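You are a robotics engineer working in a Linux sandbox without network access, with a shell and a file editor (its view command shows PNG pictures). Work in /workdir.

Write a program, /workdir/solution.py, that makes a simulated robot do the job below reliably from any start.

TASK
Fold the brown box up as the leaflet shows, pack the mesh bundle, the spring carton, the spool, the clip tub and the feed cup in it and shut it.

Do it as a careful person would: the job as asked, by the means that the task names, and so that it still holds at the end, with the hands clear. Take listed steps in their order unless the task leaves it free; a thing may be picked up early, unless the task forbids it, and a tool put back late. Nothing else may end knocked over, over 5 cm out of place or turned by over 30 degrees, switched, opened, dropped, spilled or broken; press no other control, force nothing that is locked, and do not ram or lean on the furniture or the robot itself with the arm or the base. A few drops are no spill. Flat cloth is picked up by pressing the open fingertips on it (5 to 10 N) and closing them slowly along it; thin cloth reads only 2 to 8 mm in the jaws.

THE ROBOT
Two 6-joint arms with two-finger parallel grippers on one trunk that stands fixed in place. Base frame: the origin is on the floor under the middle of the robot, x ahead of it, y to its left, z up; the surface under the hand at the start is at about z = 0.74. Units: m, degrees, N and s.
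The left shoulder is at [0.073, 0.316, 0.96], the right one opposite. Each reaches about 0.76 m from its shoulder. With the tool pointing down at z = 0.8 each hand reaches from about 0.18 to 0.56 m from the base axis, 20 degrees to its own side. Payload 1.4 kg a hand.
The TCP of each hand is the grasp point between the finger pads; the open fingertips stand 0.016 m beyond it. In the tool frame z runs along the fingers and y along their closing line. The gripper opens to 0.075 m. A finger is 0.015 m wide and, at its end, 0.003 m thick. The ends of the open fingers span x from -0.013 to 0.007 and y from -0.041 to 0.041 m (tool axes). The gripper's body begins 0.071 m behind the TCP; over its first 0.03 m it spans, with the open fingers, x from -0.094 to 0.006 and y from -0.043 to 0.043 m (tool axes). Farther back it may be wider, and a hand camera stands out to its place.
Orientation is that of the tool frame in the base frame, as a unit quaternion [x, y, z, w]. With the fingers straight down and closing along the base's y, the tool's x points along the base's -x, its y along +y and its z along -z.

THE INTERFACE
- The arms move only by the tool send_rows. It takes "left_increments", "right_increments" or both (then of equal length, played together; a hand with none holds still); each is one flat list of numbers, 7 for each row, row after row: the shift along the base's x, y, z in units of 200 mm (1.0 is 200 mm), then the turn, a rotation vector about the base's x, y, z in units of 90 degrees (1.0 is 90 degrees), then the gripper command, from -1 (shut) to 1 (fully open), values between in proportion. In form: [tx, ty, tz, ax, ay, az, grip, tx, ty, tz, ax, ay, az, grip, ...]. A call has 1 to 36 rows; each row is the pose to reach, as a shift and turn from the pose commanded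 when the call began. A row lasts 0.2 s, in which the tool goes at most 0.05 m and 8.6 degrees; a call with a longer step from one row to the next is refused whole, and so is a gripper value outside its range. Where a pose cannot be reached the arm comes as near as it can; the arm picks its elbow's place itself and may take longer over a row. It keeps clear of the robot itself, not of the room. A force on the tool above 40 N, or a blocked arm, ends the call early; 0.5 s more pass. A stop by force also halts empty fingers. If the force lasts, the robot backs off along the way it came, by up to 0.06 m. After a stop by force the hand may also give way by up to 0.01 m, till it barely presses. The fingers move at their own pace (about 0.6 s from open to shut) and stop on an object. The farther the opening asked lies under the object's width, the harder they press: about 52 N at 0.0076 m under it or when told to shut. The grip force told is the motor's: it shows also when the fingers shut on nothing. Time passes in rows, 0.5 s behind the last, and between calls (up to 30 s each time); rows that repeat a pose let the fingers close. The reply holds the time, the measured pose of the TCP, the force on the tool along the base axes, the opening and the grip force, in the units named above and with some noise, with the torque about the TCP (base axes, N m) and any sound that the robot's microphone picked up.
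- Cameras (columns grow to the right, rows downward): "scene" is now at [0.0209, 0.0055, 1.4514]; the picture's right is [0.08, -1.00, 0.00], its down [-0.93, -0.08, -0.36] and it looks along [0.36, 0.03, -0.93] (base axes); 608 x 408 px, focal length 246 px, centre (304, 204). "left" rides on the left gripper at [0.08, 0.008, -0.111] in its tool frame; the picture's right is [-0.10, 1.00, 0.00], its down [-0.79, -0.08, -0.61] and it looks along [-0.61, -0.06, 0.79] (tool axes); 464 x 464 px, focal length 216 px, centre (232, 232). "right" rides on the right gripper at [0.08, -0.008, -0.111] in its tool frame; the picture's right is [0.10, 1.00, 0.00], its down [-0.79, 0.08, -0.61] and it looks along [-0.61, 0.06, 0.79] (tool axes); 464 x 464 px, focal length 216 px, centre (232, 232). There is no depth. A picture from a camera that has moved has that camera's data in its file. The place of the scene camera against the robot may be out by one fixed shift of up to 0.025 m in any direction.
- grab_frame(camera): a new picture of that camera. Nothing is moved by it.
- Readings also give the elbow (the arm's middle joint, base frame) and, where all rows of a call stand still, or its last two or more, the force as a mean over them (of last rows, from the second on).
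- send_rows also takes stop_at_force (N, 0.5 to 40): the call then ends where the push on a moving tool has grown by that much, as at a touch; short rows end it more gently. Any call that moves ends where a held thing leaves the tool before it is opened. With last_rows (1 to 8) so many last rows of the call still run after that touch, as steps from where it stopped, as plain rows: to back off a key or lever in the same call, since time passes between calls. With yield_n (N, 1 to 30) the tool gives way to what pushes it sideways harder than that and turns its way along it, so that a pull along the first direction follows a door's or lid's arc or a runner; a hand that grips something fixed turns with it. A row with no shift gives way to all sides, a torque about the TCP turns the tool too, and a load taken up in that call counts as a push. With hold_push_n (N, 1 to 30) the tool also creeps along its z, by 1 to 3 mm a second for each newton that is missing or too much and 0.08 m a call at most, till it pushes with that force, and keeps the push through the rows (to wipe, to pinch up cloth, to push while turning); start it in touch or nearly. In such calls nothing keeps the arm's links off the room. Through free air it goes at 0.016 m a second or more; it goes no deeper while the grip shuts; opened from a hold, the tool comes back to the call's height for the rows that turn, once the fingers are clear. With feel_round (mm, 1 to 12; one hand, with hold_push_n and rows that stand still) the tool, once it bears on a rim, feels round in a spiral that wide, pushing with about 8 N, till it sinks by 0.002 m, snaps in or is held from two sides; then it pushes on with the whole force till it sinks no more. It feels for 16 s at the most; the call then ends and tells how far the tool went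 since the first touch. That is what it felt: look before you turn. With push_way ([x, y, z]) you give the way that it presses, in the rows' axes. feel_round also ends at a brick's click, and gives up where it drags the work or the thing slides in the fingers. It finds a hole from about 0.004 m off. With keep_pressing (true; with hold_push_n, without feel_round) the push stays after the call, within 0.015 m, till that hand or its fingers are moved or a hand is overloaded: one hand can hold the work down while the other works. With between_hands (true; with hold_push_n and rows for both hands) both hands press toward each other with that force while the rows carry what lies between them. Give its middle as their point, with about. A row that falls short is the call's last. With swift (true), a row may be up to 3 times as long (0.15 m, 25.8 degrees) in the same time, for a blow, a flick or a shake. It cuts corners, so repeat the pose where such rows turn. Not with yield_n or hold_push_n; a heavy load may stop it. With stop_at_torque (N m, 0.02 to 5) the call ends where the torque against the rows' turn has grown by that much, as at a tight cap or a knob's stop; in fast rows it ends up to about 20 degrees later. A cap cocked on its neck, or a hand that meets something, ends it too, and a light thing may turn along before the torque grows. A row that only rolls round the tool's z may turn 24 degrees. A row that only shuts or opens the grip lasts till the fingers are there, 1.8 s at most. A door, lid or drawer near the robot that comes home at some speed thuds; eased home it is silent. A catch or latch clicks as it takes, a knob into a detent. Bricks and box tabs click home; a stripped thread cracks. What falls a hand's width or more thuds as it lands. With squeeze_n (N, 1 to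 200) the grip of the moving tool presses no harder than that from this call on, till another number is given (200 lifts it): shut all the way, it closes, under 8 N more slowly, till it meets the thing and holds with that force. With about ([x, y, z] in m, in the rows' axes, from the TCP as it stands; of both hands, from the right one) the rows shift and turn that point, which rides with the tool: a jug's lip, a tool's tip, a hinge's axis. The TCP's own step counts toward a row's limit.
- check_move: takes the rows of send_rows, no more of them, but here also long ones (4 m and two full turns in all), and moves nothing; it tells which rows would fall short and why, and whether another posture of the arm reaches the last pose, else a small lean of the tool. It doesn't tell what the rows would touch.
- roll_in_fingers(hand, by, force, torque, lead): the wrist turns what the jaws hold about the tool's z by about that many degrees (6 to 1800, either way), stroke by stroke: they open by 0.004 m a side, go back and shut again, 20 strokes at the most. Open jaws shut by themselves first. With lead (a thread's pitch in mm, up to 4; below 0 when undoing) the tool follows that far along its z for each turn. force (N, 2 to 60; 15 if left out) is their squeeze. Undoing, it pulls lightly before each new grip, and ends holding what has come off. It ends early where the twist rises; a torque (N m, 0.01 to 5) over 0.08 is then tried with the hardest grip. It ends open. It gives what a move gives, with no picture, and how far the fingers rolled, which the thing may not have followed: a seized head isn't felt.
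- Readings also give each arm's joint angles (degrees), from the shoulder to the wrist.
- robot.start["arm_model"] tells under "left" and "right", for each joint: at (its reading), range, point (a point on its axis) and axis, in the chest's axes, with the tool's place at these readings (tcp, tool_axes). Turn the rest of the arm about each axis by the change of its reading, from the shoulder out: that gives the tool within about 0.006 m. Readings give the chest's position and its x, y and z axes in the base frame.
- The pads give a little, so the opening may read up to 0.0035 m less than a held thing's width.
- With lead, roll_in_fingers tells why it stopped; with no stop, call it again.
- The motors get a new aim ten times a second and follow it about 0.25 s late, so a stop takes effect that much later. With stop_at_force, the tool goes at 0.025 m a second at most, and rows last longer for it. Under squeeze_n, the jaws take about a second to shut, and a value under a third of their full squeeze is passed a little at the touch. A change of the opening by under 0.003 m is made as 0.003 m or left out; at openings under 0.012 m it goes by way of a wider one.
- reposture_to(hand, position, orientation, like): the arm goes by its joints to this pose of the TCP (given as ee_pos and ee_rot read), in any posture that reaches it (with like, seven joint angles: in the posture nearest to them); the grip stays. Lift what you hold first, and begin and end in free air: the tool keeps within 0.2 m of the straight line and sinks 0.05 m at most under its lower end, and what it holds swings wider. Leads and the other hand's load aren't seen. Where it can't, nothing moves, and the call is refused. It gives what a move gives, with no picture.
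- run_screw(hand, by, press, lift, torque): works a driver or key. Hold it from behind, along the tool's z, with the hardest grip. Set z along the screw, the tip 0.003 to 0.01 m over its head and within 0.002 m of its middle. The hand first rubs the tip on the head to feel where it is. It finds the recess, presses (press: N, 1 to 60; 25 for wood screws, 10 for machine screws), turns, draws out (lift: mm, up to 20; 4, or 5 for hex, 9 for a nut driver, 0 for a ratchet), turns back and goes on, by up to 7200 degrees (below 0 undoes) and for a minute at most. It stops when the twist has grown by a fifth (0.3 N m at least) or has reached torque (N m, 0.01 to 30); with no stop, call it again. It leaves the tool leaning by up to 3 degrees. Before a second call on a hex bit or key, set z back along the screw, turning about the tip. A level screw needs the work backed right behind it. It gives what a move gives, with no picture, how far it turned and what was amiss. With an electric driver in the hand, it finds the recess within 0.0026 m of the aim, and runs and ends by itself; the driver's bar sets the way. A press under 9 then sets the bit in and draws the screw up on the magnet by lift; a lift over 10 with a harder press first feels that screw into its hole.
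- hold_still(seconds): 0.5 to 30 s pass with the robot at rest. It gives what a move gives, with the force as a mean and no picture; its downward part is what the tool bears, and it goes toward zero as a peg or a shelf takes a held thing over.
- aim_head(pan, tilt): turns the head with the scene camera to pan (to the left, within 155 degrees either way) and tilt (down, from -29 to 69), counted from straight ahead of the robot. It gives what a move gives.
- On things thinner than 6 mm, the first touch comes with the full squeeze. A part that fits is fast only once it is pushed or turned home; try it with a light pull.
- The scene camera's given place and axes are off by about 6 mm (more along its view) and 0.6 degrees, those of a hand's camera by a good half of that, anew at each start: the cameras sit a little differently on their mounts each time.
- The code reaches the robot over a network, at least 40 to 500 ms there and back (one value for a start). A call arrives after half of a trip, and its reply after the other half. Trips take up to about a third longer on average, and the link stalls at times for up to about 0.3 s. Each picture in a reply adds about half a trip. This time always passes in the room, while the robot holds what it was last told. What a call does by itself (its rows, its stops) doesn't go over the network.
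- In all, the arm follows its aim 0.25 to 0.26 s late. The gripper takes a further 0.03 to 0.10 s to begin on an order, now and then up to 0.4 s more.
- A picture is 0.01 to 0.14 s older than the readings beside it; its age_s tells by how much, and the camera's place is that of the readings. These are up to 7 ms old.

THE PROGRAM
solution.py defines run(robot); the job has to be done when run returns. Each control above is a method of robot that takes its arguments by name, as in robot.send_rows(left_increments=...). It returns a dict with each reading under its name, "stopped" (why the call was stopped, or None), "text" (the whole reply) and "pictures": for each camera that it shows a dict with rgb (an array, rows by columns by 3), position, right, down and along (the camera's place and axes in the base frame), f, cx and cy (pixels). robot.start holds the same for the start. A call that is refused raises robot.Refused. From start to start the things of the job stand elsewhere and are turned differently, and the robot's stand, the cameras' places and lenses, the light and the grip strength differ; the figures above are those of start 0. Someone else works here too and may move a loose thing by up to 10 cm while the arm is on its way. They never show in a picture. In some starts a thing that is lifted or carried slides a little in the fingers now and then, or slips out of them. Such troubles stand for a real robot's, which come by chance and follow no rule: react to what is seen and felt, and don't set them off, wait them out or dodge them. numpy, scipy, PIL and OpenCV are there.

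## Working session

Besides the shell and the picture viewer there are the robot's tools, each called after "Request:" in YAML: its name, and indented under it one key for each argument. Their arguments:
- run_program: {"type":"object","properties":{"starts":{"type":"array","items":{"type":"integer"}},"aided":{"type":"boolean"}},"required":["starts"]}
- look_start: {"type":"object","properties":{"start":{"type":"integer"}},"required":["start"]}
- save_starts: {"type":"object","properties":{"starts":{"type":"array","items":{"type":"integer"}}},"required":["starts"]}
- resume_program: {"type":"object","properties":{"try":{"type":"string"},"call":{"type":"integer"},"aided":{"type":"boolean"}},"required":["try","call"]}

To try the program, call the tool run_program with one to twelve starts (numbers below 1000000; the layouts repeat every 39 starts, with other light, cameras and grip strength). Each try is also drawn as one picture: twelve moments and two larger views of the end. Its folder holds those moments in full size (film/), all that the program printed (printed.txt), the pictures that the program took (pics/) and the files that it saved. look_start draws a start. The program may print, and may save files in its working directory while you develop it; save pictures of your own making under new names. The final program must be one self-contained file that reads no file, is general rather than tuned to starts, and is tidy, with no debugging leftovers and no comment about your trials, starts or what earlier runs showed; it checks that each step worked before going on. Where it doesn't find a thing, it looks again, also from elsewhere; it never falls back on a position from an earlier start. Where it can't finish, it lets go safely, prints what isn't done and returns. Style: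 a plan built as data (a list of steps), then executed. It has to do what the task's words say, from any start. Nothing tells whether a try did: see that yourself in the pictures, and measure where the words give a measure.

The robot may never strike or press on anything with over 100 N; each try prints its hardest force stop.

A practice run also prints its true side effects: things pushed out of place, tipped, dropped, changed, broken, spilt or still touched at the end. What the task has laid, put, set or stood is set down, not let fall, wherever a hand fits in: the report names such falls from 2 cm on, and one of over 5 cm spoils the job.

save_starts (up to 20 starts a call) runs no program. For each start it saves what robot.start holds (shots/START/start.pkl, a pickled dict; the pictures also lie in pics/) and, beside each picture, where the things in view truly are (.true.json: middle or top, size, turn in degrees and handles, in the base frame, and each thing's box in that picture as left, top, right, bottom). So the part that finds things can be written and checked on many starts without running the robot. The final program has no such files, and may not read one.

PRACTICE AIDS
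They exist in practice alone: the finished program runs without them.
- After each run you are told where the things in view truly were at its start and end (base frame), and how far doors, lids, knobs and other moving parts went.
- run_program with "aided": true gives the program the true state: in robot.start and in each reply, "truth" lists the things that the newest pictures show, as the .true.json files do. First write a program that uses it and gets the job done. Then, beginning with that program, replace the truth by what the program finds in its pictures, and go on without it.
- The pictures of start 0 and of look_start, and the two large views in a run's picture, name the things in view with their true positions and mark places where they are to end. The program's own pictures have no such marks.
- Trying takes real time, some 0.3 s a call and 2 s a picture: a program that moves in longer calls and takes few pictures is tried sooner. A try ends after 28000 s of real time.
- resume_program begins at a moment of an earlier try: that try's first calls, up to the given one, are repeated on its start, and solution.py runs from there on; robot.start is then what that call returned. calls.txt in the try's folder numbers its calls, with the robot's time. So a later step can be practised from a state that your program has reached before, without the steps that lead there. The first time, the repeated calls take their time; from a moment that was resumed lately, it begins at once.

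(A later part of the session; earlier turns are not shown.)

View /workdir/m2.png

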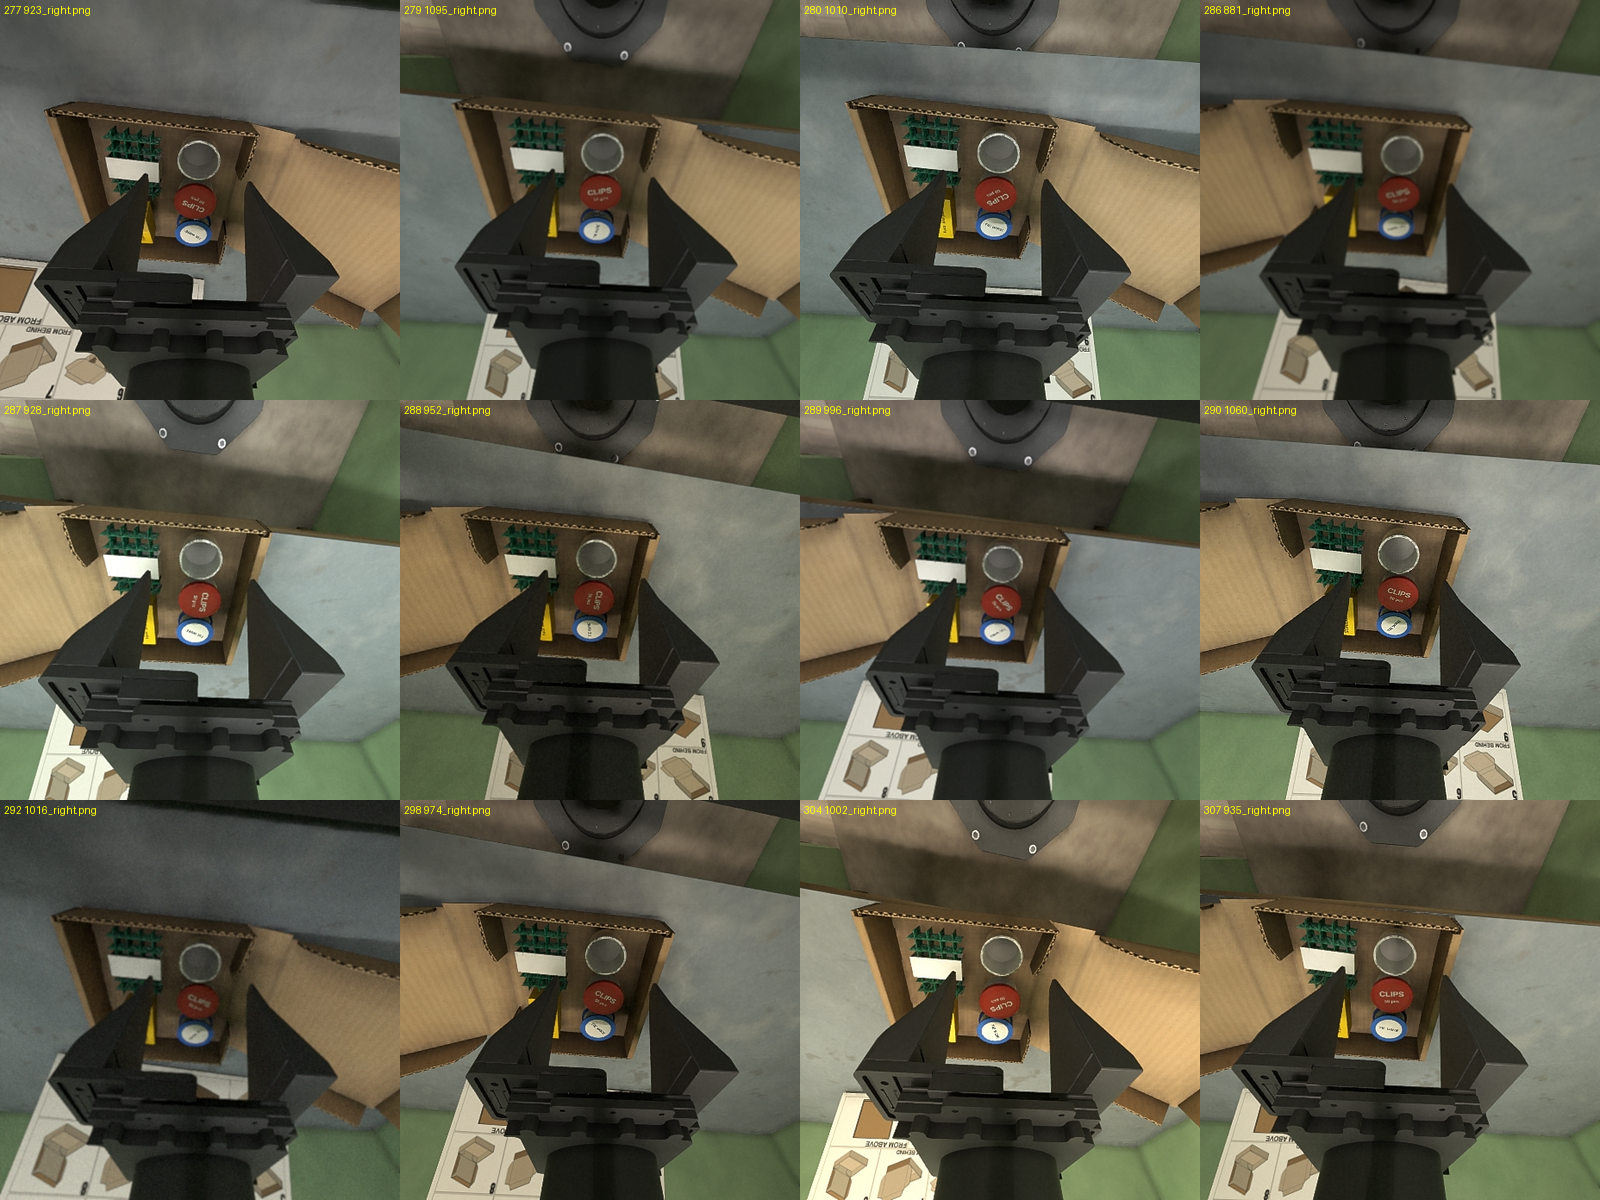

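```bash
cd /workdir; ls src; cat mk.sh fin.sh
```

```text
00_head.py
05_box.py
10_rig.py
20_see.py
25_things.py
30_moves.py
35_handle.py
40_fold.py
45_ears.py
50_front.py
60_lid.py
70_plan.py
dev.py
#!/bin/bash
cd /workdir; cat src/[0-9]*.py src/dev.py $1 > solution.py; python3 -m py_compile solution.py
#!/bin/bash
# final build: no dev parts
cd /workdir; cat src/[0-9]*.py | grep -v -e 'rig.tracker, rig.quality' -e 'self.last = panel' > solution.py; python3 -m py_compile solution.py
```

```bash
cd /workdir && grep -n "^def \|^class " solution.py | tr '\n' ';' | cut -c1-6000; echo; sed -n '/^def fold_panel/,/^def [a-z_]*(/p;/^def raise_back/,/^def [a-z_]*(/p' solution.py
```

```text
24:class Failed(Exception):;30:def unit(v):;35:def turn(vec):;39:def rot(axis, degrees):;43:def rotvec(R):;47:def pose(p=(0, 0, 0), R=np.eye(3)):;53:def inv(T):;57:def apply(T, points):;61:def axes(z, x):;68:def about(point, axis, degrees):;73:def nudged(T, twist):;78:def shifted(T, shift):;82:def twist_to(A, B):;86:def cross(a, b):;92:def polar(degrees):;96:def bearing(v):;100:def slopes(function, at):;122:class Arm:;227:class Panel:;238:def both_ways(half):;269:def panel_frames(folds):;279:def panel_corners(folds):;284:def flat_pose(place):;296:def wrench(push):;302:def plate_room(T):;308:class Rig:;564:class Shot:;619:def warmth_of(colour):;623:def brownness_of(colour):;630:def panel_rims():;647:def first_hit(frames, origin, rays):;658:class Tracker:;760:def match_box(rig, shot, reach, yaws):;779:def track(rig, shot, loose, start):;792:def fit_box(rig, shot, loose=(), start=None):;816:class Thing:;841:def pattern(points, margin):;849:def find_rim(thing, colour, cell, filled):;867:def match_thing(rig, shot, thing, centre, reach, floor, upside_down):;899:def find_thing(rig, shot, thing, centre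, reach, floor=0.0):;908:def bare_table(rig, shot):;914:def find_table(rig, shot):;941:def tool_at(tip, R):;945:def wrench_at(T, point, force):;949:def hand_for(rig, y):;954:def headroom(rig):;959:def park(rig, *hands):;965:def withdraw(rig, h, far=0.08):;971:def leaning(rig, y, lean):;977:def bear_down(rig, h, T, opening, force):;983:def pin_lid(rig):;988:def hold_base(rig, y, lean, force):;995:def observe(rig, camera, *loose):;1015:def find_blank(rig):;1027:def calibrate(rig, h):;1046:def facing(rig):;1051:def named(rig, name):;1057:def work_place(rig):;1073:def packing_place(rig):;1077:def way_to(rig, place):;1085:def is_at(rig, place, within):;1090:def drag_box(rig, place):;1143:def slide_box(rig, where):;1161:def find_things(rig, names=THINGS):;1183:def survey(rig):;1189:def floor_at(rig, place):;1193:def hand_at(place):;1197:def grasp_pose(rig, place, yaw, lean):;1203:def finger_room(rig, thing, T, opening):;1210:def best_grasp(rig, h, thing, place, leans=(0, 12, -12, 24, -24, 35, 44, 51), yaws=None):;1227:def pick(rig, h, thing, height, lean):;1265:def holds(rig, h, thing):;1269:def release(rig, h, opening):;1275:def check_load(rig, h):;1285:def carry(rig, h, place):;1290:def set_down(rig, h, place):;1305:def in_the_way(rig, thing, place, margin=0.0):;1316:def spare_spot(rig, h, thing, leans):;1331:def is_ready(rig, name, leans):;1337:def rake(rig, h, thing):;1361:def put_aside(rig, name, leans=(0,)):;1380:def berth(rig, name):;1387:def is_packed(rig, name):;1393:def pack(rig, name):;1417:def outer_face(fold, radius):;1422:class Straddle:;1538:def fold_panel(rig, name, rest, over):;1559:def break_inner_crease(rig):;1571:def straighten_side(rig, name):;1585:def sweep_ear(rig, h, name, target, height):;1608:def fold_ears(rig, end, rest, target, height):;1626:class End:;1673:class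 Front(End):;1783:def crease_inner_wall(rig):;1791:def raise_front(rig):;1800:def lock_front(rig):;1822:class Lid(End):;1922:def raise_back(rig):;1937:def shut_lid(rig):;1979:def let_go(rig):;1993:def execute(rig, plan):;2011:def run(robot):;

def fold_panel(rig, name, rest, over):
    """Fold a panel over, to so many degrees, until it stands at rest degrees by itself."""
    slide_box(rig, work_place)
    grip = Straddle(rig, named(rig, name))
    park(rig, OTHER[grip.hand])
    angle, before, winds, winding = grip.hover(), -np.inf, 0, False
    for stroke in range(11):
        if angle >= rest - 1.5 * winds and (winds or rest < 70):
            return
        if stroke == 10:
            raise Failed('the %s stands at %d degrees' % (name, angle))
        stuck = angle < before + 2
        winding = angle > 45 or (not winding and angle > 22 if stuck else angle > 29)
        if winding:
            grip.wind(angle, over + 2 * winds)
            winds += angle > 58
        else:
            grip.rock(angle, 0.003)
        before, angle = angle, grip.hover()


def break_inner_crease(rig):
def raise_back(rig):
    """Crease the back wall and leave it and the lid half raised."""
    lid = Lid(rig)
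    hold_base(rig, -0.03, 25, 18)
    for act in (Lid.lift, Lid.lift, Lid.stand):
        if rig.angle('back wall') + 0.8 * rig.angle('lid') < (25 if act is Lid.stand else 4):
            act(lid)
            rig.expect({'back wall': 38 if act is Lid.stand else 10})
            park(rig, lid.hand)
            observe(rig, 'scene', ('back wall', 0, 60))
    withdraw(rig, OTHER[lid.hand])
    if rig.angle('back wall') < 25:
        raise Failed('the back wall stays down')


def shut_lid(rig):
```

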